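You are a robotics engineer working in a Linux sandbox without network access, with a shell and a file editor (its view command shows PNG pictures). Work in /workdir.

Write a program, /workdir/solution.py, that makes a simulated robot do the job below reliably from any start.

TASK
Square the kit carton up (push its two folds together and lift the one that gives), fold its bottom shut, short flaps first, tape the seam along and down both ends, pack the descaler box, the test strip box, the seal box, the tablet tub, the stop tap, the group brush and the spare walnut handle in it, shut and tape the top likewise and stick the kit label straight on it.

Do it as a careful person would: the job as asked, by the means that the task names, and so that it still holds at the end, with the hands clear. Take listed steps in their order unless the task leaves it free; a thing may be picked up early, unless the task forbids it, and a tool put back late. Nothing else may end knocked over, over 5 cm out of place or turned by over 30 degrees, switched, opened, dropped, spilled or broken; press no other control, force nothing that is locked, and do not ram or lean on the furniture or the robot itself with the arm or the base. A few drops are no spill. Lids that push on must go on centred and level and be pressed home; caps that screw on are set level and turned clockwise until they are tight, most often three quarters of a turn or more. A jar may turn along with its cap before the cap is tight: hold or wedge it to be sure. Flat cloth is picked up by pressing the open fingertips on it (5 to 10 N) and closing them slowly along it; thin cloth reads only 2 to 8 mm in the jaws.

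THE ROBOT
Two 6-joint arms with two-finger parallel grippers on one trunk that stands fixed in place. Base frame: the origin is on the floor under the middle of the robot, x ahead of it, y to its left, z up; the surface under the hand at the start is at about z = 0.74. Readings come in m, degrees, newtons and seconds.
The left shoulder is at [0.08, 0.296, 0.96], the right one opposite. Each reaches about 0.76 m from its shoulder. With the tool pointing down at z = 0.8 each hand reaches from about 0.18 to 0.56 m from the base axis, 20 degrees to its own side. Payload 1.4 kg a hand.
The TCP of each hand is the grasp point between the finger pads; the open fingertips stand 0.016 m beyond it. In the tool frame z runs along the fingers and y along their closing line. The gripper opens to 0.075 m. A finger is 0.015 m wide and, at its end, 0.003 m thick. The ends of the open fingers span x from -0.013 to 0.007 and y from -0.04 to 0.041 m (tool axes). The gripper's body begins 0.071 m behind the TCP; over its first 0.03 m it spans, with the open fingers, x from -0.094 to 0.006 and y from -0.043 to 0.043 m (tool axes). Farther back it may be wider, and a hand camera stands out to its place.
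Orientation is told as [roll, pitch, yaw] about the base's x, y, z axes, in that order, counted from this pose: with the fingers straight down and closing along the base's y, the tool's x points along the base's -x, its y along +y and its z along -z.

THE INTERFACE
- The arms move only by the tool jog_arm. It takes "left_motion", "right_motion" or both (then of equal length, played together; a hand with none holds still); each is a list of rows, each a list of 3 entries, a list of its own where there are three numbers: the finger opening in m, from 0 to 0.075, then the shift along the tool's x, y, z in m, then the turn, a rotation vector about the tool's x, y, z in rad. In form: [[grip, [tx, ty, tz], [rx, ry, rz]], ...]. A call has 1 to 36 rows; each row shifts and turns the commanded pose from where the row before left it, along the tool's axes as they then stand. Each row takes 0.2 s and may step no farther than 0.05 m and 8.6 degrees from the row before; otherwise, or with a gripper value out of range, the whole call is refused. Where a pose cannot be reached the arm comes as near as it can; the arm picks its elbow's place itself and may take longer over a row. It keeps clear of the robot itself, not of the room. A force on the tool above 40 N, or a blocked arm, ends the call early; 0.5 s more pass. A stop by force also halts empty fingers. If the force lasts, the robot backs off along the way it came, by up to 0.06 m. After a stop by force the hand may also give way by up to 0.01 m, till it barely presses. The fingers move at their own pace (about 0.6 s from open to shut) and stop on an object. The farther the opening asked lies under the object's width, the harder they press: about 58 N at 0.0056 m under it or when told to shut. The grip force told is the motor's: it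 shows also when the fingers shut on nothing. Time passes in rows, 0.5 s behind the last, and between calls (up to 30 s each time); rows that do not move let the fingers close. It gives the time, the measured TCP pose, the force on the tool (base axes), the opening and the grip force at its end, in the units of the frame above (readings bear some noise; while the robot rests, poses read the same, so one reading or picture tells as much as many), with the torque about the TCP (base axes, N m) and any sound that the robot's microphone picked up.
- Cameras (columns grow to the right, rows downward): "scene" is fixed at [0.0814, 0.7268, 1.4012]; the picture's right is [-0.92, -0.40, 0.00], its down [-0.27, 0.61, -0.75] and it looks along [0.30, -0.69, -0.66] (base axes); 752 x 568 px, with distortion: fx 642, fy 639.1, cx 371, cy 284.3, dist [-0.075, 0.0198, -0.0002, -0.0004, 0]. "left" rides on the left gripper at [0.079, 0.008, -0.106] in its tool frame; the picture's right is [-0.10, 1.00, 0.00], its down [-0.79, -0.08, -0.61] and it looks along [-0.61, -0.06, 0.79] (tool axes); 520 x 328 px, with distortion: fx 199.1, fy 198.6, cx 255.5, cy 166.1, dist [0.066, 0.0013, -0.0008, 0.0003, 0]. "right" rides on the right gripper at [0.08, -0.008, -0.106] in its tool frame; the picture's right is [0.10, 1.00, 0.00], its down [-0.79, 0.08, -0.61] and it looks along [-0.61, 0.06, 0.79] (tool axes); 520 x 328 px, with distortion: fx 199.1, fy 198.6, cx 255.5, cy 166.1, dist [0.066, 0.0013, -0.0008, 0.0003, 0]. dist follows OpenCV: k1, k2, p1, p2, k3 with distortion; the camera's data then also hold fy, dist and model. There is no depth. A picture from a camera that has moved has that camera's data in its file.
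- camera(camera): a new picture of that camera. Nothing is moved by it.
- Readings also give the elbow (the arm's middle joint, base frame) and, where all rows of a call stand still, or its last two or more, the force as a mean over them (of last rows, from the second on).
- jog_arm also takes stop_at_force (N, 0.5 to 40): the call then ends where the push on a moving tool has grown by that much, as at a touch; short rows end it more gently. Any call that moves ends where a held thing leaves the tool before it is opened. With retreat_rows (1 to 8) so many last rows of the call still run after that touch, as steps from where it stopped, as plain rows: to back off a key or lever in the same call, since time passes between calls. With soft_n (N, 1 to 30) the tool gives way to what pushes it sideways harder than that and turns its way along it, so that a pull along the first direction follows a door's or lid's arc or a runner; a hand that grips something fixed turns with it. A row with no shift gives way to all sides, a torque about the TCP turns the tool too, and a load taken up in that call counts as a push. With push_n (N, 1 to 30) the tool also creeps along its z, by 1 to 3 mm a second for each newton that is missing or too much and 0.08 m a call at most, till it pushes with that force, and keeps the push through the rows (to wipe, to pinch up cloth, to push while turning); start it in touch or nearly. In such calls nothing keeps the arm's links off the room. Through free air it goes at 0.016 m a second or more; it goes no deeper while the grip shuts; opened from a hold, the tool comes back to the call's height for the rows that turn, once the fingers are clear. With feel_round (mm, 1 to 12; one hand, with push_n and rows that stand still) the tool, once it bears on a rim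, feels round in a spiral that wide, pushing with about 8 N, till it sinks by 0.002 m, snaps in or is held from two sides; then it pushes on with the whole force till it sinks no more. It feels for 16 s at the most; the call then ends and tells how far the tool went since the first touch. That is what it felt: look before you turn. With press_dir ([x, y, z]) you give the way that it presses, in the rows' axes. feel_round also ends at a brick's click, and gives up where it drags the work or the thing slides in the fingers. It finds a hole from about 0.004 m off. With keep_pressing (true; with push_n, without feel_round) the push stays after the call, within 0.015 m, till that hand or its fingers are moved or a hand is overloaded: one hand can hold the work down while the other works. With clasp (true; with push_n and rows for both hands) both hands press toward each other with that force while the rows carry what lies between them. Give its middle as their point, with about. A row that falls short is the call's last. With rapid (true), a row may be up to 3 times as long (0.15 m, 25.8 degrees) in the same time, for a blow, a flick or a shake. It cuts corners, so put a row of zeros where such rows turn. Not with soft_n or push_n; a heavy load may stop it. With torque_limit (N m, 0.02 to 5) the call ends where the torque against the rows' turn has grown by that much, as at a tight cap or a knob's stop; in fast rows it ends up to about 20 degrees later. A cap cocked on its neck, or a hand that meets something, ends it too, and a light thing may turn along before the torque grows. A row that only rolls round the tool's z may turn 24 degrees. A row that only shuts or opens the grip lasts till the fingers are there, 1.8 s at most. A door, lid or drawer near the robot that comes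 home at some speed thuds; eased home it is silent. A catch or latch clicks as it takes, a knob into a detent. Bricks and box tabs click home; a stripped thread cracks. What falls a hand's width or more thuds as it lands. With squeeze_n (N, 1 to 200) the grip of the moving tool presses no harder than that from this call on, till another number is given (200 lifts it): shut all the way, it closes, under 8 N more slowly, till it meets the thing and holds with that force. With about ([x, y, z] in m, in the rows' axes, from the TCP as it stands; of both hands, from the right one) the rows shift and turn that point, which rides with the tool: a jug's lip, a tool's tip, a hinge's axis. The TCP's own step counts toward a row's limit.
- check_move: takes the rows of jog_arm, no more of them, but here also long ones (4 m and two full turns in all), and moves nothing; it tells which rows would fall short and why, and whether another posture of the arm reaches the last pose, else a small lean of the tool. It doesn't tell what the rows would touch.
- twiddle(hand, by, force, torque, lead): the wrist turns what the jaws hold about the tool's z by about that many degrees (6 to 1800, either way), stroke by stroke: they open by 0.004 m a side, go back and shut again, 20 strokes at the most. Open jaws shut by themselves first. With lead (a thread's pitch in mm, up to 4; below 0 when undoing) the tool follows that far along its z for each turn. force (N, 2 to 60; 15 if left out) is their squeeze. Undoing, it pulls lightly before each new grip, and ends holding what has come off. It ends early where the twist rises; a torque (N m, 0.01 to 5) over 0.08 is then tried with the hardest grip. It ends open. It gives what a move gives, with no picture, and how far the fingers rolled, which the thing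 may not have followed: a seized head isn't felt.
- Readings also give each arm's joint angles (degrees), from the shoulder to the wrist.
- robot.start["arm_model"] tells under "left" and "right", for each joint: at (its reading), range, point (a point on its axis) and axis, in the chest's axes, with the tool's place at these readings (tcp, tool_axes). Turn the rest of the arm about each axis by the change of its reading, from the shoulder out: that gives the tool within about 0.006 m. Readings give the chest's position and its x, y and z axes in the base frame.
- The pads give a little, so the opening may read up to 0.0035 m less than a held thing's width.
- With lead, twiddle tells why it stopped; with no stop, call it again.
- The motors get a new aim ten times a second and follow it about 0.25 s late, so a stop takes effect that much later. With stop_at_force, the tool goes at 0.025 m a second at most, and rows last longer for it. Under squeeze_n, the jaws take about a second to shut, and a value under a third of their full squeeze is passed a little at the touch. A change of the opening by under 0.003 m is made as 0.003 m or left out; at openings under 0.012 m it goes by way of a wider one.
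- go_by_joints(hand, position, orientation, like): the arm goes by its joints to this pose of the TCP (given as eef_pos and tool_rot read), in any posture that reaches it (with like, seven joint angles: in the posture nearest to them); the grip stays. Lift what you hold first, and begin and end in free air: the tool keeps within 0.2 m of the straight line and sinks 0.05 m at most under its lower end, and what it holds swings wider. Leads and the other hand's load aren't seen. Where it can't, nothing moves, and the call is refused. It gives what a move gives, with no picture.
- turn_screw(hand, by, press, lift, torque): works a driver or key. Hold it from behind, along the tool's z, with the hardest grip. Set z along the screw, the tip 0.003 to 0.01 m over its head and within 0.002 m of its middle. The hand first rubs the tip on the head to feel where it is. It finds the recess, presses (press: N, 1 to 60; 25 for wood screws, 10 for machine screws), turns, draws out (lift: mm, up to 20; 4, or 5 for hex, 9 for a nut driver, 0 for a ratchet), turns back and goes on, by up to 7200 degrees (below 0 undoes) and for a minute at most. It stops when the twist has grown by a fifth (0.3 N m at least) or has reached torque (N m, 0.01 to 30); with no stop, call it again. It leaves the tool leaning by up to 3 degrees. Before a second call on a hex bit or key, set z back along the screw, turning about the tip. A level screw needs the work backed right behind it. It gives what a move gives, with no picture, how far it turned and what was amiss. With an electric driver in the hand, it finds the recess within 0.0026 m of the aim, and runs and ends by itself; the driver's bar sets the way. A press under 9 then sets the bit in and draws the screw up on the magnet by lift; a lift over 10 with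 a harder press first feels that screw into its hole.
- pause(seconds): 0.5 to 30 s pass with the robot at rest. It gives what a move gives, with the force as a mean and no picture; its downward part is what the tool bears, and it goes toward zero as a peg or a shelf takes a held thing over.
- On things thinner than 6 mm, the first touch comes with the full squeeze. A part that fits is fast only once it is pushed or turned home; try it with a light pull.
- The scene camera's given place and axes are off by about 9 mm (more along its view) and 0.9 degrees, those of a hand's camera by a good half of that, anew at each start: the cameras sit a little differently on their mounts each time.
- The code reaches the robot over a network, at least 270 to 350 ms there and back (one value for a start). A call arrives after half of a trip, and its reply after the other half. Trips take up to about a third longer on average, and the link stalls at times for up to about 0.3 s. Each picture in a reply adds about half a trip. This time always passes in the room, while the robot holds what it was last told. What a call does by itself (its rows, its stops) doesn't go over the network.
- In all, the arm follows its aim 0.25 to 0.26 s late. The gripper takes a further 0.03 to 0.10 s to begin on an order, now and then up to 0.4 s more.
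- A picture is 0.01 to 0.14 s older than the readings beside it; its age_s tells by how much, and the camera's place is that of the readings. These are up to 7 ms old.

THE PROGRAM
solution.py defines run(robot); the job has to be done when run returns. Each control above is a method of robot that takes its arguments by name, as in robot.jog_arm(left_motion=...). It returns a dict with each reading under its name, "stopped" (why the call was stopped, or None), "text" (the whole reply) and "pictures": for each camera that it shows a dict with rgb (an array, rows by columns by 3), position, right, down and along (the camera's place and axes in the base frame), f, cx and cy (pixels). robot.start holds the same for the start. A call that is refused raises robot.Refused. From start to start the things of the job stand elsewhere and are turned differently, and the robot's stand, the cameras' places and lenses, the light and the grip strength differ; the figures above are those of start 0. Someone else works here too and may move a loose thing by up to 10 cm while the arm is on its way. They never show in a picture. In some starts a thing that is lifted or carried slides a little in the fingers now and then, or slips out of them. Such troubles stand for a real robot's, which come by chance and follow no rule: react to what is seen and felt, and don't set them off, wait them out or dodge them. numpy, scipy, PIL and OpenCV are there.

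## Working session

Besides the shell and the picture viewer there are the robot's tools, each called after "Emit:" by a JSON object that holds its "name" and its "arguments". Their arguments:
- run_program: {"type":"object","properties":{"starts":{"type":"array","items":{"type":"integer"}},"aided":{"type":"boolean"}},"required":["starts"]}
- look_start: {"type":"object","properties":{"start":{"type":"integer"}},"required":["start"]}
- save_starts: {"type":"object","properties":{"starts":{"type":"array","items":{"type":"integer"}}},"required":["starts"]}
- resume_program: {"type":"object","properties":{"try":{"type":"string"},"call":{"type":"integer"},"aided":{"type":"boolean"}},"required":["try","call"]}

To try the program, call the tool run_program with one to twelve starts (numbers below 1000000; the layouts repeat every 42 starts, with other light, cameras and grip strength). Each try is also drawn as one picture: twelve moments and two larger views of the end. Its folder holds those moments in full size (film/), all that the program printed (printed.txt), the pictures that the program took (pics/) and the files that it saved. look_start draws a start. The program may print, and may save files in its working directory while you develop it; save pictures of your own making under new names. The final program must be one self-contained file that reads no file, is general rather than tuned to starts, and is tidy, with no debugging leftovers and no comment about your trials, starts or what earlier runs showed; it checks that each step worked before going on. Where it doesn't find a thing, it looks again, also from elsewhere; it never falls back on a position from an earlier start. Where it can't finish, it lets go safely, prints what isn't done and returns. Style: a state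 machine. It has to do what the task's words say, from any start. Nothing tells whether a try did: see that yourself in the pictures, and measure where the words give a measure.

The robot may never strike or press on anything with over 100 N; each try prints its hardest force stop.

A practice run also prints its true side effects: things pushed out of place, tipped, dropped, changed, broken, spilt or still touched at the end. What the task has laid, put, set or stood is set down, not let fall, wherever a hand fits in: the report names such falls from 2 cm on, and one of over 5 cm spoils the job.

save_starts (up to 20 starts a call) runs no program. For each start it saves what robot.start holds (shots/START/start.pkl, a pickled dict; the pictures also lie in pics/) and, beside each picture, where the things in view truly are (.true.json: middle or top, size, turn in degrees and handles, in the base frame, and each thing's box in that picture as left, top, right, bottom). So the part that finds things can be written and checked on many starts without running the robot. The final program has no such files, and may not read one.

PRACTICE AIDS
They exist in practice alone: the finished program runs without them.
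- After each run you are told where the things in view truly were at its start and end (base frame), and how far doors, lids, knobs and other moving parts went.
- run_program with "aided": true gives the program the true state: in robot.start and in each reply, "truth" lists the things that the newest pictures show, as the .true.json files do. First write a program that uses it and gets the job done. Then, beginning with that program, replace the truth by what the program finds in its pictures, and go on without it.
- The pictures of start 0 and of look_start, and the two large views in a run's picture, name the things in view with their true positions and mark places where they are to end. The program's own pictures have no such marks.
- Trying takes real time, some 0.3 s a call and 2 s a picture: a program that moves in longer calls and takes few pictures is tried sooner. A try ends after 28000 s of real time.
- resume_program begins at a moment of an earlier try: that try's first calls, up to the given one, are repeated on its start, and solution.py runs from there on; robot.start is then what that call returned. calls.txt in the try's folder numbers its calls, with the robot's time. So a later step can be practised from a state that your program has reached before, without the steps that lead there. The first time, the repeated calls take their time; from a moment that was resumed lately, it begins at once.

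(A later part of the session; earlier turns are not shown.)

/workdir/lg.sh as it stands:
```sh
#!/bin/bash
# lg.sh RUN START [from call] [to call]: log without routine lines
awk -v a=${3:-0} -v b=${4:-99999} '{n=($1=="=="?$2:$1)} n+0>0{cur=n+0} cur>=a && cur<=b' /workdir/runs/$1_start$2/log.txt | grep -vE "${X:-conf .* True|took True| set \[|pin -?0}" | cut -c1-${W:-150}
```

Emit:
{"name": "run_program", "arguments": {"starts": [20,21,22,23,24,25,26,27,28,29,30,31], "aided": true}}

```text
start 20: the program ran to its end; ended at 1881 s after 1081 calls; force stops 0; side effects: none; picture: runs/093_start20/film.png
truly, at the start (base frame, m): kit carton middle [0.365, 0.075, 0.742], turned -90.0 degrees; descaler box middle [0.275, 0.29, 0.757], turned -2.0 degrees; kit carton inside top [0.32, 0.075, 0.828], turned -90.0 degrees; test strip box middle [0.302, 0.429, 0.751], turned 105.0 degrees; seal box middle [0.39, 0.29, 0.753], turned -88.0 degrees; tablet tub middle [0.394, 0.438, 0.759], turned 47.0 degrees; stop tap middle [0.543, 0.094, 0.758], turned 77.0 degrees; group brush middle [0.525, 0.311, 0.755], turned 92.0 degrees; spare walnut handle middle [0.617, 0.265, 0.754], turned -57.0 degrees; kit label middle [0.595, -0.15, 0.815], turned -90.0 degrees; blue tape gun middle [0.393, -0.346, 0.769], turned 2.0 degrees; kit carton left bottom flap middle [0.275, 0.11, 0.749], turned to 0.0 degrees (shut 90.0, open 0.0); kit carton left wall middle [0.365, 0.11, 0.749], turned to 2.0 degrees (shut 90.0, open 0.0); kit carton right bottom flap middle [0.275, -0.13, 0.745], turned to -0.0 degrees (shut 90.0, open 0.0); kit carton right wall middle [0.365, -0.13, 0.745], turned to 2.0 degrees (shut 90.0, open 0.0); kit carton front bottom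 flap middle [0.271, 0.075, 0.742], turned to 0.0 degrees (shut 90.0, open 0.0)
truly, at the end (base frame, m): kit carton middle [0.515, -0.009, 0.792], turned -87.0 degrees; kit label middle [0.386, -0.013, 0.845], turned 3.0 degrees; blue tape gun middle [0.396, -0.346, 0.769], turned 2.0 degrees; kit carton right wall middle [0.434, -0.135, 0.792], turned to 89.5 degrees (shut 90.0, open 0.0); kit carton right top flap middle [0.432, -0.092, 0.839], turned to 90.0 degrees (shut 90.0, open 0.0); kit carton left wall middle [0.422, 0.108, 0.792], turned to 89.5 degrees (shut 90.0, open 0.0); kit carton left top flap middle [0.425, 0.065, 0.839], turned to 90.0 degrees (shut 90.0, open 0.0); kit carton back top flap middle [0.385, -0.016, 0.843], turned to 90.2 degrees (shut 90.0, open 0.0)
truly, parts that move: kit carton left bottom flap turns from 90 (shut) to 0 (open) degrees: 0 at the start, -0.8 to 150.8 on the way, 89.8 at the end; kit carton left wall turns from 90 (shut) to 0 (open) degrees: 2 at the start, 2 to 135 on the way, 89.5 at the end; kit carton right bottom flap turns from 90 (shut) to 0 (open) degrees: -0 at the start, -0.4 to 149.9 on the way, 89.7 at the end; kit carton right wall turns from 90 (shut) to 0 (open) degrees: 2 at the start, 2 to 93.8 on the way, 89.5 at the end; kit carton front bottom flap turns from 90 (shut) to 0 (open) degrees: 0 at the start, -0.3 to 90.3 on the way, 90.2 at the end; kit carton back bottom flap turns from 90 (shut) to 0 (open) degrees: 0 at the start, -0.2 to 90.3 on the way, 90.2 at the end; kit carton back wall turns from 90 (shut) to 0 (open) degrees: 178 at the start, 45 to 178 on the way, 90.5 at the end; kit carton right top flap turns from 90 (shut) to 0 (open) degrees: -0 at the start, -1.4 to 152.2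 on the way, 90 at the end

start 21: the program ran to its end; ended at 1978 s after 1231 calls; force stops 0; side effects: none; picture: runs/093_start21/film.png
truly, at the start (base frame, m): kit carton middle [0.437, 0.02, 0.742], turned -90.0 degrees; descaler box middle [0.449, 0.208, 0.757], turned 82.0 degrees; kit carton inside top [0.392, 0.02, 0.828], turned -90.0 degrees; test strip box middle [0.603, 0.401, 0.751], turned -163.0 degrees; seal box middle [0.703, 0.071, 0.753], turned -166.0 degrees; tablet tub middle [0.435, 0.375, 0.759], turned -118.0 degrees; stop tap middle [0.332, 0.357, 0.758], turned -105.0 degrees; group brush middle [0.684, -0.054, 0.755], turned -80.0 degrees; spare walnut handle middle [0.604, 0.008, 0.754], turned -84.0 degrees; kit label middle [0.659, -0.247, 0.815], turned -91.0 degrees; kit carton back bottom flap middle [0.343, -0.15, 0.752], turned to 0.0 degrees (shut 90.0, open 0.0); kit carton front bottom flap middle [0.343, 0.02, 0.742], turned to 0.0 degrees (shut 90.0, open 0.0); kit carton left bottom flap middle [0.347, 0.055, 0.749], turned to 0.0 degrees (shut 90.0, open 0.0); kit carton right bottom flap middle [0.347, -0.185, 0.745], turned to -0.0 degrees (shut 90.0, open 0.0); kit carton back wall middle [0.437, -0.15, 0.752], turned to 178.0 degrees (shut 90.0, open 0.0); kit carton left wall middle [0.437, 0.055, 0.749], turned to 2.0 degrees (shut 90.0, open 0.0)
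truly, at the end (base frame, m): kit carton middle [0.49, 0.003, 0.792], turned -89.0 degrees; descaler box middle [0.414, 0.502, 0.757], turned -90.0 degrees; test strip box middle [0.603, 0.401, 0.751], turned -163.0 degrees; tablet tub middle [0.338, 0.538, 0.766], turned 83.0 degrees; stop tap middle [0.323, 0.469, 0.758], turned 90.0 degrees; group brush middle [0.547, 0.493, 0.755], turned -89.0 degrees; spare walnut handle middle [0.491, 0.503, 0.754], turned 85.0 degrees; kit label middle [0.659, -0.247, 0.815], turned -91.0 degrees; blue tape gun middle [0.474, -0.423, 0.769], turned 6.0 degrees; kit carton right top flap middle [0.406, -0.122, 0.882], turned to 0.0 degrees (shut 90.0, open 0.0); kit carton left top flap middle [0.401, 0.121, 0.882], turned to 0.8 degrees (shut 90.0, open 0.0); kit carton right wall middle [0.406, -0.122, 0.792], turned to 89.3 degrees (shut 90.0, open 0.0); kit carton left wall middle [0.401, 0.122, 0.792], turned to 89.3 degrees (shut 90.0, open 0.0); kit carton back top flap middle [0.318, -0.003, 0.886], turned to 1.3 degrees (shut 90.0, open 0.0); kit carton left bottom flap middle [0.403, 0.079, 0.746], turned to 90.0 degrees (shut 90.0, open 0.0)
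truly, parts that move: kit carton back bottom flap turns from 90 (shut) to 0 (open) degrees: 0 at the start, -1.1 to 90.3 on the way, 90.2 at the end; kit carton front bottom flap turns from 90 (shut) to 0 (open) degrees: 0 at the start, -0.4 to 90.3 on the way, 90.2 at the end; kit carton left bottom flap turns from 90 (shut) to 0 (open) degrees: 0 at the start, -1 to 151.8 on the way, 90 at the end; kit carton right bottom flap turns from 90 (shut) to 0 (open) degrees: -0 at the start, -0.3 to 152.9 on the way, 90 at the end; kit carton back wall turns from 90 (shut) to 0 (open) degrees: 178 at the start, 45 to 178 on the way, 90.7 at the end; kit carton left wall turns from 90 (shut) to 0 (open) degrees: 2 at the start, 2 to 135 on the way, 89.3 at the end; kit carton right wall turns from 90 (shut) to 0 (open) degrees: 2 at the start, 2 to 135 on the way, 89.3 at the end; kit carton right top flap turns from 90 (shut) to 0 (open) degrees: -0 at the start, -0 to -0 on the way, 0 at the end

start 22: the program ran to its end; ended at 668 s after 355 calls; force stops 0; side effects: none; picture: runs/093_start22/film.png
truly, at the start (base frame, m): kit carton middle [0.384, -0.168, 0.742], turned -94.0 degrees; descaler box middle [0.297, 0.036, 0.757], turned -104.0 degrees; kit carton inside top [0.34, -0.165, 0.828], turned -94.0 degrees; test strip box middle [0.314, 0.218, 0.751], turned -131.0 degrees; seal box middle [0.404, 0.087, 0.753], turned -7.0 degrees; tablet tub middle [0.432, 0.196, 0.759], turned 58.0 degrees; stop tap middle [0.496, 0.319, 0.758], turned -68.0 degrees; group brush middle [0.554, 0.134, 0.755], turned -118.0 degrees; spare walnut handle middle [0.617, -0.171, 0.754], turned -149.0 degrees; kit label middle [0.645, -0.334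, 0.815], turned -122.0 degrees; kit carton left bottom flap middle [0.297, -0.126, 0.749], turned to 0.0 degrees (shut 90.0, open 0.0); kit carton front bottom flap middle [0.291, -0.161, 0.742], turned to 0.0 degrees (shut 90.0, open 0.0); kit carton left wall middle [0.387, -0.133, 0.749], turned to 2.0 degrees (shut 90.0, open 0.0); kit carton back bottom flap middle [0.278, -0.33, 0.752], turned to 0.0 degrees (shut 90.0, open 0.0); kit carton left top flap middle [0.477, -0.139, 0.749], turned to 0.0 degrees (shut 90.0, open 0.0); kit carton front top flap middle [0.478, -0.175, 0.742], turned to 0.0 degrees (shut 90.0, open 0.0)
truly, at the end (base frame, m): kit carton middle [0.384, -0.168, 0.742], turned -94.0 degrees; descaler box middle [0.624, 0.245, 0.757], turned 0.0 degrees; kit carton inside top [0.34, -0.165, 0.828], turned -94.0 degrees; test strip box middle [0.262, 0.304, 0.751], turned 90.0 degrees; seal box middle [0.626, 0.349, 0.753], turned -29.0 degrees; tablet tub middle [0.548, 0.397, 0.76], turned -123.0 degrees; stop tap middle [0.261, 0.396, 0.758], turned 91.0 degrees; group brush middle [0.533, 0.269, 0.755], turned -89.0 degrees; spare walnut handle middle [0.245, 0.192, 0.754], turned -179.0 degrees; kit label middle [0.645, -0.334, 0.815], turned -122.0 degrees; kit carton right bottom flap middle [0.28, -0.366, 0.745], turned to -0.0 degrees (shut 90.0, open 0.0); kit carton back bottom flap middle [0.278, -0.33, 0.752], turned to 0.0 degrees (shut 90.0, open 0.0); kit carton right wall middle [0.369, -0.373, 0.745], turned to 2.0 degrees (shut 90.0, open 0.0); kit carton back wall middle [0.372, -0.337, 0.752], turned to 178.0 degrees (shut 90.0, open 0.0); kit carton right top flap middle [0.459, -0.379, 0.745], turned to -0.0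 degrees (shut 90.0, open 0.0); kit carton back top flap middle [0.465, -0.344, 0.752], turned to 0.0 degrees (shut 90.0, open 0.0)
truly, parts that move: kit carton left bottom flap turns from 90 (shut) to 0 (open) degrees: 0 at the start, 0 to 0 on the way, 0 at the end; kit carton front bottom flap turns from 90 (shut) to 0 (open) degrees: 0 at the start, 0 to 0 on the way, 0 at the end; kit carton left wall turns from 90 (shut) to 0 (open) degrees: 2 at the start, 2 to 2 on the way, 2 at the end; kit carton back bottom flap turns from 90 (shut) to 0 (open) degrees: 0 at the start, 0 to 0 on the way, 0 at the end; kit carton left top flap turns from 90 (shut) to 0 (open) degrees: 0 at the start, 0 to 0 on the way, 0 at the end; kit carton front top flap turns from 90 (shut) to 0 (open) degrees: 0 at the start, 0 to 0 on the way, 0 at the end; kit carton right bottom flap turns from 90 (shut) to 0 (open) degrees: -0 at the start, -0 to -0 on the way, -0 at the end; kit carton right wall turns from 90 (shut) to 0 (open) degrees: 2 at the start, 2 to 2 on the way, 2 at the end

start 23: the program ran to its end; ended at 1770 s after 1004 calls; force stops 0; side effects: none; picture: runs/093_start23/film.png
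truly, at the start (base frame, m): kit carton middle [0.469, 0.054, 0.742], turned -99.0 degrees; descaler box middle [0.618, 0.377, 0.757], turned -18.0 degrees; kit carton inside top [0.425, 0.061, 0.828], turned -99.0 degrees; test strip box middle [0.472, 0.415, 0.751], turned -78.0 degrees; seal box middle [0.406, 0.54, 0.753], turned -30.0 degrees; tablet tub middle [0.41, 0.274, 0.759], turned 49.0 degrees; stop tap middle [0.711, 0.198, 0.758], turned 125.0 degrees; group brush middle [0.591, 0.264, 0.755], turned -43.0 degrees; spare walnut handle middle [0.689, -0.007, 0.754], turned -178.0 degrees; kit label middle [0.74, -0.16, 0.815], turned -110.0 degrees; kit carton back bottom flap middle [0.349, -0.099, 0.752], turned to 0.0 degrees (shut 90.0, open 0.0); kit carton right bottom flap middle [0.348, -0.134, 0.745], turned to -0.0 degrees (shut 90.0, open 0.0); kit carton front bottom flap middle [0.376, 0.069, 0.742], turned to 0.0 degrees (shut 90.0, open 0.0); kit carton left bottom flap middle [0.386, 0.103, 0.749], turned to 0.0 degrees (shut 90.0, open 0.0); kit carton back wall middle [0.442, -0.114, 0.752], turned to 178.0 degrees (shut 90.0, open 0.0); kit carton right wall middle [0.436, -0.149, 0.745], turned to 2.0 degrees (shut 90.0, open 0.0)
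truly, at the end (base frame, m): kit carton middle [0.512, -0.014, 0.792], turned -88.0 degrees; kit label middle [0.372, -0.013, 0.845], turned 2.0 degrees; blue tape gun middle [0.5, -0.344, 0.769], turned -21.0 degrees; kit carton right wall middle [0.429, -0.139, 0.792], turned to 88.9 degrees (shut 90.0, open 0.0); kit carton right top flap middle [0.427, -0.096, 0.839], turned to 90.0 degrees (shut 90.0, open 0.0); kit carton left wall middle [0.422, 0.104, 0.792], turned to 88.9 degrees (shut 90.0, open 0.0); kit carton left top flap middle [0.424, 0.061, 0.839], turned to 90.0 degrees (shut 90.0, open 0.0); kit carton back top flap middle [0.382, -0.02, 0.843], turned to 90.1 degrees (shut 90.0, open 0.0)
truly, parts that move: kit carton back bottom flap turns from 90 (shut) to 0 (open) degrees: 0 at the start, -1.4 to 90.2 on the way, 90 at the end; kit carton right bottom flap turns from 90 (shut) to 0 (open) degrees: -0 at the start, -0 to 155.9 on the way, 89.7 at the end; kit carton front bottom flap turns from 90 (shut) to 0 (open) degrees: 0 at the start, -0.2 to 90.3 on the way, 90 at the end; kit carton left bottom flap turns from 90 (shut) to 0 (open) degrees: 0 at the start, -0.4 to 155.7 on the way, 89.7 at the end; kit carton back wall turns from 90 (shut) to 0 (open) degrees: 178 at the start, 45 to 178 on the way, 91.1 at the end; kit carton right wall turns from 90 (shut) to 0 (open) degrees: 2 at the start, 2 to 135 on the way, 88.9 at the end; kit carton left wall turns from 90 (shut) to 0 (open) degrees: 2 at the start, 2 to 135 on the way, 88.9 at the end; kit carton left top flap turns from 90 (shut) to 0 (open) degrees: 0 at the start, -0.4 to 153.3 on the way, 90 at the end

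start 24: the program ran to its end; ended at 2226 s after 1345 calls; force stops 0; side effects: none; picture: runs/093_start24/film.png
truly, at the start (base frame, m): kit carton middle [0.465, -0.125, 0.742], turned -90.0 degrees; descaler box middle [0.379, 0.055, 0.757], turned 138.0 degrees; kit carton inside top [0.42, -0.125, 0.828], turned -90.0 degrees; test strip box middle [0.332, 0.168, 0.751], turned -20.0 degrees; seal box middle [0.647, -0.083, 0.753], turned 148.0 degrees; tablet tub middle [0.481, 0.229, 0.759], turned -126.0 degrees; stop tap middle [0.442, 0.131, 0.758], turned 178.0 degrees; group brush middle [0.729, -0.021, 0.755], turned -87.0 degrees; spare walnut handle middle [0.701, -0.226, 0.754], turned -5.0 degrees; kit label middle [0.695, -0.35, 0.815], turned -90.0 degrees; kit carton front bottom flap middle [0.371, -0.125, 0.742], turned to 0.0 degrees (shut 90.0, open 0.0); kit carton left bottom flap middle [0.375, -0.09, 0.749], turned to 0.0 degrees (shut 90.0, open 0.0); kit carton back bottom flap middle [0.371, -0.295, 0.752], turned to 0.0 degrees (shut 90.0, open 0.0); kit carton right bottom flap middle [0.375, -0.33, 0.745], turned to -0.0 degrees (shut 90.0, open 0.0); kit carton left wall middle [0.465, -0.09, 0.749], turned to 2.0 degrees (shut 90.0, open 0.0); kit carton back wall middle [0.465, -0.295, 0.752], turned to 178.0 degrees (shut 90.0, open 0.0)
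truly, at the end (base frame, m): kit carton middle [0.512, 0.051, 0.792], turned -32.0 degrees; tablet tub middle [0.43, -0.056, 0.801], turned 166.0 degrees; kit label middle [0.695, -0.35, 0.815], turned -90.0 degrees; blue tape gun middle [0.505, -0.55, 0.769], turned -1.0 degrees; kit carton back top flap middle [0.433, -0.069, 0.874], turned to 45.1 degrees (shut 90.0, open 0.0); kit carton back wall middle [0.417, -0.095, 0.792], turned to 89.0 degrees (shut 90.0, open 0.0); kit carton left wall middle [0.362, 0.043, 0.792], turned to 91.0 degrees (shut 90.0, open 0.0); kit carton left top flap middle [0.398, 0.019, 0.841], turned to 87.9 degrees (shut 90.0, open 0.0)
truly, parts that move: kit carton front bottom flap turns from 90 (shut) to 0 (open) degrees: 0 at the start, 0 to 90.3 on the way, 90.2 at the end; kit carton left bottom flap turns from 90 (shut) to 0 (open) degrees: 0 at the start, -0.8 to 152.5 on the way, 89.9 at the end; kit carton back bottom flap turns from 90 (shut) to 0 (open) degrees: 0 at the start, -0.4 to 90.3 on the way, 90 at the end; kit carton right bottom flap turns from 90 (shut) to 0 (open) degrees: -0 at the start, -0 to 153.8 on the way, 89.7 at the end; kit carton left wall turns from 90 (shut) to 0 (open) degrees: 2 at the start, 2 to 135 on the way, 91 at the end; kit carton back wall turns from 90 (shut) to 0 (open) degrees: 178 at the start, 45 to 178 on the way, 89 at the end; kit carton right wall turns from 90 (shut) to 0 (open) degrees: 2 at the start, 2 to 135 on the way, 91 at the end; kit carton right top flap turns from 90 (shut) to 0 (open) degrees: -0 at the start, -1.5 to 154.3 on the way, 89.8 at the end

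start 25: the program ran to its end; ended at 1937 s after 1104 calls; force stops 0; side effects: none; picture: runs/093_start25/film.png
truly, at the start (base frame, m): kit carton middle [0.415, -0.025, 0.742], turned -90.0 degrees; descaler box middle [0.413, 0.294, 0.757], turned 171.0 degrees; kit carton inside top [0.37, -0.025, 0.828], turned -90.0 degrees; test strip box middle [0.276, 0.325, 0.751], turned -24.0 degrees; seal box middle [0.512, 0.255, 0.753], turned 117.0 degrees; tablet tub middle [0.616, 0.259, 0.759], turned -90.0 degrees; stop tap middle [0.637, 0.049, 0.758], turned -82.0 degrees; group brush middle [0.602, 0.125, 0.755], turned 1.0 degrees; spare walnut handle middle [0.603, -0.094, 0.754], turned 132.0 degrees; kit label middle [0.645, -0.25, 0.815], turned -90.0 degrees; kit carton back bottom flap middle [0.321, -0.195, 0.752], turned to 0.0 degrees (shut 90.0, open 0.0); kit carton front bottom flap middle [0.321, -0.025, 0.742], turned to 0.0 degrees (shut 90.0, open 0.0); kit carton left bottom flap middle [0.325, 0.01, 0.749], turned to 0.0 degrees (shut 90.0, open 0.0); kit carton back wall middle [0.415, -0.195, 0.752], turned to 178.0 degrees (shut 90.0, open 0.0); kit carton right bottom flap middle [0.325, -0.23, 0.745], turned to -0.0 degrees (shut 90.0, open 0.0); kit carton left wall middle [0.415, 0.01, 0.749], turned to 2.0 degrees (shut 90.0, open 0.0)
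truly, at the end (base frame, m): kit carton middle [0.432, -0.004, 0.792], turned -55.0 degrees; seal box middle [0.404, -0.02, 0.784], turned 122.0 degrees; stop tap middle [0.411, -0.011, 0.814], turned -57.0 degrees; kit label middle [0.645, -0.25, 0.815], turned -90.0 degrees; blue tape gun middle [0.452, -0.446, 0.769], turned 2.0 degrees; kit carton back top flap middle [0.287, -0.099, 0.886], turned to 0.2 degrees (shut 90.0, open 0.0); kit carton right top flap middle [0.406, -0.115, 0.84], turned to 88.5 degrees (shut 90.0, open 0.0); kit carton right wall middle [0.43, -0.151, 0.792], turned to 92.1 degrees (shut 90.0, open 0.0); kit carton back wall middle [0.287, -0.099, 0.792], turned to 87.9 degrees (shut 90.0, open 0.0); kit carton right bottom flap middle [0.406, -0.115, 0.745], turned to 89.7 degrees (shut 90.0, open 0.0); kit carton left wall middle [0.289, 0.048, 0.792], turned to 92.1 degrees (shut 90.0, open 0.0); kit carton back bottom flap middle [0.322, -0.074, 0.742], turned to 90.0 degrees (shut 90.0, open 0.0); kit carton left top flap middle [0.31, 0.016, 0.86], turned to 60.9 degrees (shut 90.0, open 0.0)
truly, parts that move: kit carton back bottom flap turns from 90 (shut) to 0 (open) degrees: 0 at the start, -1.4 to 90.1 on the way, 90 at the end; kit carton front bottom flap turns from 90 (shut) to 0 (open) degrees: 0 at the start, -1.1 to 90.3 on the way, 90 at the end; kit carton left bottom flap turns from 90 (shut) to 0 (open) degrees: 0 at the start, 0 to 153.7 on the way, 89.7 at the end; kit carton back wall turns from 90 (shut) to 0 (open) degrees: 178 at the start, 45 to 178 on the way, 87.9 at the end; kit carton right bottom flap turns from 90 (shut) to 0 (open) degrees: -0 at the start, -0.5 to 152.4 on the way, 89.7 at the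 end; kit carton left wall turns from 90 (shut) to 0 (open) degrees: 2 at the start, 2 to 135 on the way, 92.1 at the end; kit carton right wall turns from 90 (shut) to 0 (open) degrees: 2 at the start, 2 to 135 on the way, 92.1 at the end; kit carton right top flap turns from 90 (shut) to 0 (open) degrees: -0 at the start, -0.4 to 151.9 on the way, 88.5 at the end

start 26: the program ran to its end; ended at 2034 s after 1121 calls; force stops 0; side effects: none; picture: runs/093_start26/film.png
truly, at the start (base frame, m): kit carton middle [0.296, 0.022, 0.742], turned -71.0 degrees; descaler box middle [0.289, 0.246, 0.757], turned -86.0 degrees; kit carton inside top [0.254, 0.008, 0.828], turned -71.0 degrees; test strip box middle [0.46, 0.301, 0.751], turned 21.0 degrees; seal box middle [0.43, 0.168, 0.753], turned -78.0 degrees; tablet tub middle [0.539, 0.004, 0.759], turned -145.0 degrees; stop tap middle [0.361, 0.254, 0.758], turned -26.0 degrees; group brush middle [0.553, 0.149, 0.755], turned 18.0 degrees; spare walnut handle middle [0.636, -0.11, 0.754], turned -93.0 degrees; kit label middle [0.618, -0.276, 0.815], turned -100.0 degrees; kit carton back wall middle [0.351, -0.138, 0.752], turned to 178.0 degrees (shut 90.0, open 0.0); kit carton back bottom flap middle [0.263, -0.169, 0.752], turned to 0.0 degrees (shut 90.0, open 0.0); kit carton back top flap middle [0.44, -0.108, 0.752], turned to 0.0 degrees (shut 90.0, open 0.0); kit carton front bottom flap middle [0.207, -0.008, 0.742], turned to 0.0 degrees (shut 90.0, open 0.0); kit carton left wall middle [0.285, 0.056, 0.749], turned to 2.0 degrees (shut 90.0, open 0.0); kit carton left bottom flap middle [0.2, 0.026, 0.749], turned to 0.0 degrees (shut 90.0, open 0.0)
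truly, at the end (base frame, m): kit carton middle [0.523, -0.007, 0.792], turned -83.0 degrees; kit label middle [0.414, -0.024, 0.845], turned 4.0 degrees; blue tape gun middle [0.493, -0.48, 0.769], turned 23.0 degrees; kit carton right wall middle [0.451, -0.14, 0.792], turned to 88.7 degrees (shut 90.0, open 0.0); kit carton right top flap middle [0.445, -0.097, 0.839], turned to 90.0 degrees (shut 90.0, open 0.0); kit carton left wall middle [0.422, 0.102, 0.792], turned to 88.7 degrees (shut 90.0, open 0.0); kit carton left top flap middle [0.428, 0.059, 0.839], turned to 90.0 degrees (shut 90.0, open 0.0); kit carton back top flap middle [0.393, -0.026, 0.843], turned to 90.2 degrees (shut 90.0, open 0.0); kit carton back wall middle [0.351, -0.031, 0.792], turned to 91.3 degrees (shut 90.0, open 0.0)
truly, parts that move: kit carton back wall turns from 90 (shut) to 0 (open) degrees: 178 at the start, 45 to 178 on the way, 91.3 at the end; kit carton back bottom flap turns from 90 (shut) to 0 (open) degrees: 0 at the start, -0.5 to 90.3 on the way, 90.2 at the end; kit carton back top flap turns from 90 (shut) to 0 (open) degrees: 0 at the start, 0 to 90.3 on the way, 90.2 at the end; kit carton front bottom flap turns from 90 (shut) to 0 (open) degrees: 0 at the start, 0 to 90.3 on the way, 90.2 at the end; kit carton left wall turns from 90 (shut) to 0 (open) degrees: 2 at the start, 2 to 135 on the way, 88.7 at the end; kit carton left bottom flap turns from 90 (shut) to 0 (open) degrees: 0 at the start, -0.7 to 154.5 on the way, 89.7 at the end; kit carton left top flap turns from 90 (shut) to 0 (open) degrees: 0 at the start, -0.3 to 154.3 on the way, 90 at the end; kit carton front top flap turns from 90 (shut) to 0 (open) degrees: 0 at the start, -1.2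 to 90.3 on the way, 90.3 at the end

start 27: the program ran to its end; ended at 1808 s after 1015 calls; force stops 0; side effects: none; picture: runs/093_start27/film.png
truly, at the start (base frame, m): kit carton middle [0.392, -0.084, 0.742], turned -85.0 degrees; descaler box middle [0.446, 0.127, 0.757], turned -108.0 degrees; kit carton inside top [0.348, -0.089, 0.828], turned -85.0 degrees; test strip box middle [0.256, 0.149, 0.751], turned 99.0 degrees; seal box middle [0.41, 0.287, 0.753], turned 85.0 degrees; tablet tub middle [0.613, 0.051, 0.759], turned -145.0 degrees; stop tap middle [0.293, 0.253, 0.758], turned -1.0 degrees; group brush middle [0.616, 0.177, 0.755], turned -92.0 degrees; spare walnut handle middle [0.621, -0.102, 0.754], turned -94.0 degrees; kit label middle [0.61, -0.3, 0.815], turned -86.0 degrees; kit carton back bottom flap middle [0.315, -0.262, 0.752], turned to 0.0 degrees (shut 90.0, open 0.0); kit carton front bottom flap middle [0.299, -0.093, 0.742], turned to 0.0 degrees (shut 90.0, open 0.0); kit carton left bottom flap middle [0.3, -0.058, 0.749], turned to 0.0 degrees (shut 90.0, open 0.0); kit carton right bottom flap middle [0.322, -0.297, 0.745], turned to -0.0 degrees (shut 90.0, open 0.0); kit carton back wall middle [0.408, -0.253, 0.752], turned to 178.0 degrees (shut 90.0, open 0.0); kit carton left wall middle [0.389, -0.049, 0.749], turned to 2.0 degrees (shut 90.0, open 0.0)
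truly, at the end (base frame, m): kit label middle [0.374, -0.02, 0.845], turned 6.0 degrees; blue tape gun middle [0.432, -0.537, 0.769], turned -19.0 degrees; kit carton right wall middle [0.435, -0.138, 0.792], turned to 89.1 degrees (shut 90.0, open 0.0); kit carton right top flap middle [0.431, -0.095, 0.839], turned to 90.0 degrees (shut 90.0, open 0.0); kit carton left wall middle [0.414, 0.105, 0.792], turned to 89.1 degrees (shut 90.0, open 0.0); kit carton left top flap middle [0.418, 0.062, 0.839], turned to 90.0 degrees (shut 90.0, open 0.0); kit carton back top flap middle [0.381, -0.021, 0.843], turned to 90.2 degrees (shut 90.0, open 0.0); label feeder middle [0.636, -0.298, 0.777], turned -86.0 degrees
truly, parts that move: kit carton back bottom flap turns from 90 (shut) to 0 (open) degrees: 0 at the start, -1.5 to 90.3 on the way, 90 at the end; kit carton front bottom flap turns from 90 (shut) to 0 (open) degrees: 0 at the start, 0 to 90.3 on the way, 90.2 at the end; kit carton left bottom flap turns from 90 (shut) to 0 (open) degrees: 0 at the start, -0.6 to 155.2 on the way, 89.7 at the end; kit carton right bottom flap turns from 90 (shut) to 0 (open) degrees: -0 at the start, -0.5 to 154.7 on the way, 89.7 at the end; kit carton back wall turns from 90 (shut) to 0 (open) degrees: 178 at the start, 45 to 178 on the way, 90.9 at the end; kit carton left wall turns from 90 (shut) to 0 (open) degrees: 2 at the start, 2 to 135 on the way, 89.1 at the end; kit carton right wall turns from 90 (shut) to 0 (open) degrees: 2 at the start, 2 to 135 on the way, 89.1 at the end; kit carton right top flap turns from 90 (shut) to 0 (open) degrees: -0 at the start, -1.4 to 150.8 on the way, 90 at the end

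start 28: the program ran to its end; ended at 1922 s after 1040 calls; force stops 0; side effects: none; picture: runs/093_start28/film.png
truly, at the start (base frame, m): kit carton middle [0.365, 0.025, 0.742], turned -90.0 degrees; descaler box middle [0.306, 0.239, 0.757], turned -47.0 degrees; kit carton inside top [0.32, 0.025, 0.828], turned -90.0 degrees; test strip box middle [0.477, 0.325, 0.751], turned -143.0 degrees; seal box middle [0.545, 0.053, 0.753], turned 58.0 degrees; tablet tub middle [0.343, 0.398, 0.759], turned 81.0 degrees; stop tap middle [0.463, 0.215, 0.758], turned 40.0 degrees; group brush middle [0.603, 0.231, 0.755], turned 5.0 degrees; spare walnut handle middle [0.591, -0.04, 0.754], turned 11.0 degrees; kit label middle [0.595, -0.2, 0.815], turned -90.0 degrees; blue tape gun middle [0.393, -0.396, 0.769], turned 2.0 degrees; kit carton left bottom flap middle [0.275, 0.06, 0.749], turned to 0.0 degrees (shut 90.0, open 0.0); kit carton left wall middle [0.365, 0.06, 0.749], turned to 2.0 degrees (shut 90.0, open 0.0); kit carton front bottom flap middle [0.271, 0.025, 0.742], turned to 0.0 degrees (shut 90.0, open 0.0); kit carton left top flap middle [0.455, 0.06, 0.749], turned to 0.0 degrees (shut 90.0, open 0.0); kit carton right bottom flap middle [0.275, -0.18, 0.745], turned to -0.0 degrees (shut 90.0, open 0.0)
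truly, at the end (base frame, m): kit carton middle [0.516, -0.006, 0.792], turned -85.0 degrees; kit label middle [0.389, -0.024, 0.845], turned 6.0 degrees; blue tape gun middle [0.393, -0.395, 0.769], turned 2.0 degrees; kit carton right wall middle [0.441, -0.138, 0.792], turned to 87.8 degrees (shut 90.0, open 0.0); kit carton right top flap middle [0.436, -0.095, 0.839], turned to 90.0 degrees (shut 90.0, open 0.0); kit carton left wall middle [0.419, 0.104, 0.792], turned to 87.8 degrees (shut 90.0, open 0.0); kit carton left top flap middle [0.424, 0.062, 0.839], turned to 90.0 degrees (shut 90.0, open 0.0); kit carton back top flap middle [0.387, -0.024, 0.843], turned to 90.2 degrees (shut 90.0, open 0.0); kit carton back wall middle [0.344, -0.028, 0.792], turned to 92.2 degrees (shut 90.0, open 0.0)
truly, parts that move: kit carton left bottom flap turns from 90 (shut) to 0 (open) degrees: 0 at the start, -0.8 to 155.9 on the way, 89.7 at the end; kit carton left wall turns from 90 (shut) to 0 (open) degrees: 2 at the start, 2 to 135 on the way, 87.8 at the end; kit carton front bottom flap turns from 90 (shut) to 0 (open) degrees: 0 at the start, 0 to 90.3 on the way, 90.2 at the end; kit carton left top flap turns from 90 (shut) to 0 (open) degrees: 0 at the start, -0.8 to 154.8 on the way, 90 at the end; kit carton right bottom flap turns from 90 (shut) to 0 (open) degrees: -0 at the start, -0 to 154.3 on the way, 89.7 at the end; kit carton right wall turns from 90 (shut) to 0 (open) degrees: 2 at the start, 2 to 135 on the way, 87.8 at the end; kit carton back bottom flap turns from 90 (shut) to 0 (open) degrees: 0 at the start, -0.1 to 90.3 on the way, 90 at the end; kit carton back wall turns from 90 (shut) to 0 (open) degrees: 178 at the start, 45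 to 178 on the way, 92.2 at the end

start 29: the program ran to its end; ended at 1884 s after 1061 calls; force stops 0; side effects: none; picture: runs/093_start29/film.png
truly, at the start (base frame, m): kit carton middle [0.309, 0.06, 0.742], turned -81.0 degrees; descaler box middle [0.27, 0.287, 0.757], turned -60.0 degrees; kit carton inside top [0.265, 0.053, 0.828], turned -81.0 degrees; test strip box middle [0.246, 0.438, 0.751], turned -125.0 degrees; seal box middle [0.494, 0.295, 0.753], turned 38.0 degrees; tablet tub middle [0.435, 0.457, 0.759], turned -146.0 degrees; stop tap middle [0.405, 0.25, 0.758], turned 8.0 degrees; group brush middle [0.598, 0.28, 0.755], turned 122.0 degrees; spare walnut handle middle [0.595, 0.104, 0.754], turned -8.0 degrees; kit label middle [0.685, -0.141, 0.815], turned -96.0 degrees; kit carton front bottom flap middle [0.216, 0.046, 0.742], turned to 0.0 degrees (shut 90.0, open 0.0); kit carton back bottom flap middle [0.243, -0.122, 0.752], turned to 0.0 degrees (shut 90.0, open 0.0); kit carton back wall middle [0.335, -0.108, 0.752], turned to 178.0 degrees (shut 90.0, open 0.0); kit carton left bottom flap middle [0.215, 0.081, 0.749], turned to 0.0 degrees (shut 90.0, open 0.0); kit carton left wall middle [0.304, 0.095, 0.749], turned to 2.0 degrees (shut 90.0, open 0.0); kit carton front top flap middle [0.402, 0.075, 0.742], turned to 0.0 degrees (shut 90.0, open 0.0)
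truly, at the end (base frame, m): kit carton middle [0.507, -0.009, 0.792], turned -85.0 degrees; kit label middle [0.381, -0.014, 0.845], turned 5.0 degrees; blue tape gun middle [0.497, -0.334, 0.769], turned -8.0 degrees; kit carton right wall middle [0.43, -0.139, 0.792], turned to 89.0 degrees (shut 90.0, open 0.0); kit carton right top flap middle [0.426, -0.096, 0.839], turned to 89.9 degrees (shut 90.0, open 0.0); kit carton left wall middle [0.411, 0.104, 0.792], turned to 89.0 degrees (shut 90.0, open 0.0); kit carton left top flap middle [0.415, 0.061, 0.839], turned to 89.9 degrees (shut 90.0, open 0.0); kit carton back top flap middle [0.377, -0.022, 0.843], turned to 90.1 degrees (shut 90.0, open 0.0); kit carton back wall middle [0.334, -0.026, 0.792], turned to 91.0 degrees (shut 90.0, open 0.0)
truly, parts that move: kit carton front bottom flap turns from 90 (shut) to 0 (open) degrees: 0 at the start, 0 to 90.3 on the way, 90 at the end; kit carton back bottom flap turns from 90 (shut) to 0 (open) degrees: 0 at the start, -2.2 to 90.3 on the way, 90 at the end; kit carton back wall turns from 90 (shut) to 0 (open) degrees: 178 at the start, 45 to 178 on the way, 91 at the end; kit carton left bottom flap turns from 90 (shut) to 0 (open) degrees: 0 at the start, -0.7 to 147.8 on the way, 89.9 at the end; kit carton left wall turns from 90 (shut) to 0 (open) degrees: 2 at the start, 2 to 135 on the way, 89 at the end; kit carton front top flap turns from 90 (shut) to 0 (open) degrees: 0 at the start, -2.3 to 90.3 on the way, 90.1 at the end; kit carton left top flap turns from 90 (shut) to 0 (open) degrees: 0 at the start, -0.8 to 150.8 on the way, 89.9 at the end; kit carton back top flap turns from 90 (shut) to 0 (open) degrees: 0 at the start, 0 to 90.3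 on the way, 90.1 at the end

start 30: the program ran to its end; ended at 2222 s after 1213 calls; force stops 0; side effects: none; picture: runs/093_start30/film.png
truly, at the start (base frame, m): kit carton middle [0.309, -0.197, 0.742], turned -76.0 degrees; descaler box middle [0.288, 0.14, 0.757], turned 26.0 degrees; kit carton inside top [0.265, -0.208, 0.828], turned -76.0 degrees; test strip box middle [0.455, 0.019, 0.751], turned 78.0 degrees; seal box middle [0.625, -0.093, 0.753], turned -80.0 degrees; tablet tub middle [0.38, 0.255, 0.759], turned 66.0 degrees; stop tap middle [0.374, 0.081, 0.758], turned 99.0 degrees; group brush middle [0.562, 0.113, 0.755], turned 44.0 degrees; spare walnut handle middle [0.504, -0.103, 0.754], turned 73.0 degrees; kit label middle [0.625, -0.362, 0.815], turned -111.0 degrees; kit carton left wall middle [0.3, -0.163, 0.749], turned to 2.0 degrees (shut 90.0, open 0.0); kit carton left top flap middle [0.387, -0.141, 0.749], turned to 0.0 degrees (shut 90.0, open 0.0); kit carton front top flap middle [0.4, -0.174, 0.742], turned to 0.0 degrees (shut 90.0, open 0.0); kit carton left bottom flap middle [0.213, -0.185, 0.749], turned to 0.0 degrees (shut 90.0, open 0.0); kit carton front bottom flap middle [0.218, -0.22, 0.742], turned to 0.0 degrees (shut 90.0, open 0.0); kit carton back wall middle [0.35, -0.362, 0.752], turned to 178.0 degrees (shut 90.0, open 0.0)
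truly, at the end (base frame, m): kit carton middle [0.51, -0.008, 0.792], turned -85.0 degrees; kit label middle [0.375, -0.019, 0.845], turned 6.0 degrees; blue tape gun middle [0.502, -0.572, 0.769], turned -6.0 degrees; kit carton right wall middle [0.434, -0.138, 0.792], turned to 89.3 degrees (shut 90.0, open 0.0); kit carton right top flap middle [0.43, -0.095, 0.839], turned to 89.9 degrees (shut 90.0, open 0.0); kit carton left wall middle [0.413, 0.105, 0.792], turned to 89.3 degrees (shut 90.0, open 0.0); kit carton left top flap middle [0.417, 0.062, 0.839], turned to 89.9 degrees (shut 90.0, open 0.0); kit carton back top flap middle [0.38, -0.021, 0.843], turned to 90.1 degrees (shut 90.0, open 0.0); label feeder middle [0.649, -0.371, 0.777], turned -111.0 degrees; kit carton back wall middle [0.337, -0.025, 0.792], turned to 90.7 degrees (shut 90.0, open 0.0)
truly, parts that move: kit carton left wall turns from 90 (shut) to 0 (open) degrees: 2 at the start, 2 to 135 on the way, 89.3 at the end; kit carton left top flap turns from 90 (shut) to 0 (open) degrees: 0 at the start, -0.7 to 153.2 on the way, 89.9 at the end; kit carton front top flap turns from 90 (shut) to 0 (open) degrees: 0 at the start, -1.5 to 90.3 on the way, 90.1 at the end; kit carton left bottom flap turns from 90 (shut) to 0 (open) degrees: 0 at the start, -0.5 to 153.8 on the way, 89.7 at the end; kit carton front bottom flap turns from 90 (shut) to 0 (open) degrees: 0 at the start, -0.4 to 90.3 on the way, 90.2 at the end; kit carton back wall turns from 90 (shut) to 0 (open) degrees: 178 at the start, 45 to 178 on the way, 90.7 at the end; kit carton back bottom flap turns from 90 (shut) to 0 (open) degrees: 0 at the start, -1.5 to 90.1 on the way, 90 at the end; kit carton right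 bottom flap turns from 90 (shut) to 0 (open) degrees: -0 at the start, -0.1 to 152.2 on the way, 89.7 at the end

start 31: the program ran to its end; ended at 1986 s after 1046 calls; force stops 0; side effects: none; picture: runs/093_start31/film.png
truly, at the start (base frame, m): kit carton middle [0.364, 0.004, 0.742], turned -88.0 degrees; descaler box middle [0.352, 0.246, 0.757], turned -54.0 degrees; kit carton inside top [0.319, 0.003, 0.828], turned -88.0 degrees; test strip box middle [0.399, 0.428, 0.751], turned -117.0 degrees; seal box middle [0.472, 0.283, 0.753], turned -86.0 degrees; tablet tub middle [0.504, 0.429, 0.759], turned -31.0 degrees; stop tap middle [0.631, 0.029, 0.758], turned 77.0 degrees; group brush middle [0.575, 0.206, 0.755], turned 177.0 degrees; spare walnut handle middle [0.688, -0.055, 0.754], turned -164.0 degrees; kit label middle [0.713, -0.212, 0.815], turned -66.0 degrees; kit carton front bottom flap middle [0.27, 0.001, 0.742], turned to 0.0 degrees (shut 90.0, open 0.0); kit carton left bottom flap middle [0.273, 0.036, 0.749], turned to 0.0 degrees (shut 90.0, open 0.0); kit carton back bottom flap middle [0.277, -0.169, 0.752], turned to 0.0 degrees (shut 90.0, open 0.0); kit carton left wall middle [0.363, 0.039, 0.749], turned to 2.0 degrees (shut 90.0, open 0.0); kit carton back wall middle [0.37, -0.166, 0.752], turned to 178.0 degrees (shut 90.0, open 0.0); kit carton left top flap middle [0.453, 0.043, 0.749], turned to 0.0 degrees (shut 90.0, open 0.0)
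truly, at the end (base frame, m): kit carton middle [0.508, -0.013, 0.792], turned -88.0 degrees; kit label middle [0.376, -0.012, 0.845], turned 3.0 degrees; blue tape gun middle [0.528, -0.435, 0.769], turned 13.0 degrees; kit carton right wall middle [0.426, -0.14, 0.792], turned to 89.0 degrees (shut 90.0, open 0.0); kit carton right top flap middle [0.423, -0.097, 0.839], turned to 90.0 degrees (shut 90.0, open 0.0); kit carton left wall middle [0.416, 0.104, 0.792], turned to 89.0 degrees (shut 90.0, open 0.0); kit carton left top flap middle [0.418, 0.083, 0.801], turned to 150.7 degrees (shut 90.0, open 0.0); kit carton back top flap middle [0.378, -0.021, 0.843], turned to 90.2 degrees (shut 90.0, open 0.0); kit carton back wall middle [0.334, -0.023, 0.792], turned to 91.0 degrees (shut 90.0, open 0.0)
truly, parts that move: kit carton front bottom flap turns from 90 (shut) to 0 (open) degrees: 0 at the start, 0 to 90.3 on the way, 90 at the end; kit carton left bottom flap turns from 90 (shut) to 0 (open) degrees: 0 at the start, -0.7 to 154.3 on the way, 89.7 at the end; kit carton back bottom flap turns from 90 (shut) to 0 (open) degrees: 0 at the start, -2.7 to 90.3 on the way, 90 at the end; kit carton left wall turns from 90 (shut) to 0 (open) degrees: 2 at the start, 2 to 135 on the way, 89 at the end; kit carton back wall turns from 90 (shut) to 0 (open) degrees: 178 at the start, 45 to 178 on the way, 91 at the end; kit carton left top flap turns from 90 (shut) to 0 (open) degrees: 0 at the start, -1.3 to 152 on the way, 150.7 at the end; kit carton front top flap turns from 90 (shut) to 0 (open) degrees: 0 at the start, -2 to 90.3 on the way, 90.3 at the end; kit carton back top flap turns from 90 (shut) to 0 (open) degrees: 0 at the start, 0 to 90.3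 on the way, 90.2 at the end
```

```bash
cd /workdir; grep -c Trouble runs/093_start*/log.txt | tr '\n' ' '; grep -h Trouble runs/093_start*/log.txt | cut -c1-110 | sort | uniq -c; W=130 ./lg.sh 093 21 600 900 | grep -v '^!!' | head -60
```

```text
runs/093_start20/log.txt:0 runs/093_start21/log.txt:2 runs/093_start22/log.txt:5 runs/093_start23/log.txt:0 runs/093_start24/log.txt:2 runs/093_start25/log.txt:0 runs/093_start26/log.txt:1 runs/093_start27/log.txt:0 runs/093_start28/log.txt:0 runs/093_start29/log.txt:1 runs/093_start30/log.txt:2 runs/093_start31/log.txt:1       1 Trouble in clear: the move was stopped: stopped in row 12 (left hand): the held thing left the tool; the comma
      2 Trouble in clear: the move was stopped: stopped in row 18 (left hand): the held thing left the tool; the comma
      1 Trouble in clear: the move was stopped: stopped in row 3 (left hand): the held thing left the tool; the comman
      1 Trouble in clear: the move was stopped: stopped in row 5 (right hand): the held thing left the tool; the comma
      5 Trouble in clear: the spare walnut handle is out of reach
      1 Trouble in pack: the move was stopped: stopped in row 14 (left hand): the held thing left the tool; the comman
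      1 Trouble in take_gun: the move was stopped: stopped in row 3 (right hand): the held thing left the tool; the co
      2 Trouble in tape_seam: the move was stopped: stopped in row 3 (right hand): the arm was blocked; the commanded 
== 631 1078s lay_gun
636 1094s let go | r [ 0.453 -0.579  0.771] off[ 2 -5  7] 1d g22 rip  snap y-27 t90 th=89 bb=90 lb=90 
== 638 1097s check_flaps
644 SEE q0.92 n3 446 5 y-29 s90 f90/90 err [1 2 1] max 6 y-27 t90 th=89 bb=90 fb=90 lb=90 rb=90 
== 644 1108s face_carton
652 1125s slide  y-81 t90 th=89 bb=90 fb=90 lb=90 rb=90 
658 SEE q0.93 n3 422 -12 y-82 s90 f90/90 err [1 0 1] max 3 y-81 t90 th=89 bb=90 fb=90 lb=90 rb=90 
== 658 1130s face_carton
== 658 1130s check_tape
665 tape True ['TTTTTTTTTTTTTTTTTTTTTTT', 'TTTT', 'TTTT'] y-81 t90 th=89 bb=90 fb=90 lb=90 rb=90 
== 665 1138s turn_over
672 1164s roll  y-88 t180 th=89 fb=90 lb=90 rb=90 
678 SEE q0.94 n3 399 -1 y-88 s90 f0/0 err [-2 -1  1] max 3 y-88 t180 th=89 lb=90 rb=90 
== 678 1178s turn_over
685 1204s roll  y-89 t90 th=89 lb=90 rb=90 
691 SEE q0.92 n3 404 0 y-90 s90 f0/0 err [1 0 1] max 3 y-89 t90 th=89 rb=90 
== 691 1216s turn_over
== 691 1216s pack
691 take scaler box l at[0.41 0.52] el91 w48 lean-15 tilt0
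699 1234s shut | l [0.412 0.52  0.77 ] off[ 0  0 -1] 0d g48  y-89 t90 th=89 rb=90 
== 706 1245s pack
706 take scaler box l at[0.41 0.5 ] el82 w48 lean0 tilt0
714 1257s shut | l [0.408 0.5   0.77 ] off[-1  0 -2] 0d g47  y-89 t90 th=89 lb=90 
== 721 1267s pack
721 take scaler box l at[0.41 0.5 ] el82 w48 lean0 tilt0
734 1284s shut | l [0.41  0.5   0.773] off[ 0 -1  1] 0d g48  y-89 t90 th=89 lb=90 
== 741 1294s pack
741 take scaler box l at[0.41 0.5 ] el82 w48 lean0 tilt0
749 1305s shut | l [0.409 0.502 0.769] off[-2  0 -3] 0d g47  y-89 t90 th=89 lb=90 
== 756 1316s pack
756 take scaler box l at[0.41 0.5 ] el82 w48 lean0 tilt0
763 1326s shut | l [0.41  0.501 0.77 ] off[ 0  1 -2] 0d g48  y-89 t90 th=89 lb=90 
== 770 1336s pack
770 take scaler box l at[0.41 0.5 ] el82 w48 lean0 tilt0
778 1347s shut | l [0.409 0.5   0.771] off[-1 -1 -1] 0d g47  y-89 t90 th=89 lb=90 
== 785 1358s pack
785 take scaler box l at[0.41 0.5 ] el82 w48 lean0 tilt0
796 1372s shut | l [0.412 0.504 0.776] off[1 2 4] 1d g48  y-89 t90 th=89 lb=90 
== 803 1382s pack
803 take scaler box l at[0.41 0.5 ] el82 w48 lean0 tilt0
814 1397s shut | l [0.41  0.499 0.771] off[-1 -1 -1] 0d g48  y-89 t90 th=89 lb=90 
== 821 1407s pack
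821 take scaler box l at[0.41 0.5 ] el82 w48 lean0 tilt0
832 1422s shut | l [0.41 0.5  0.77] off[-1 -1 -2] 0d g48  y-89 t90 th=89 lb=90 
837 1430s let go | l [0.411 0.5   0.781] off[1 0 9] 0d g47  y-89 t90 th=89 lb=90 
== 839 1433s pack
839 take scaler box l at[0.41 0.5 ] el82 w48 lean0 tilt0
850 1447s shut | l [0.411 0.499 0.77 ] off[-1 -1 -2] 0d g48  y-89 t90 th=89 lb=90 
== 857 1457s pack
857 take scaler box l at[0.41 0.5 ] el82 w48 lean0 tilt0
865 1468s shut | l [0.41  0.502 0.769] off[-1 -1 -3] 0d g47  y-89 t90 th=89 lb=90 
== 872 1478s pack
872 take scaler box l at[0.41 0.5 ] el82 w48 lean0 tilt0
883 1493s shut | l [0.408 0.502 0.77 ] off[-3  0 -2] 0d g47  y-89 t90 th=89 lb=90 
== 890 1503s pack
890 take scaler box l at[0.41 0.5 ] el82 w48 lean0 tilt0
899 1515s shut | l [0.41  0.501 0.771] off[-1 -1 -1] 0d g48  y-89 t90 th=89 lb=90 
```

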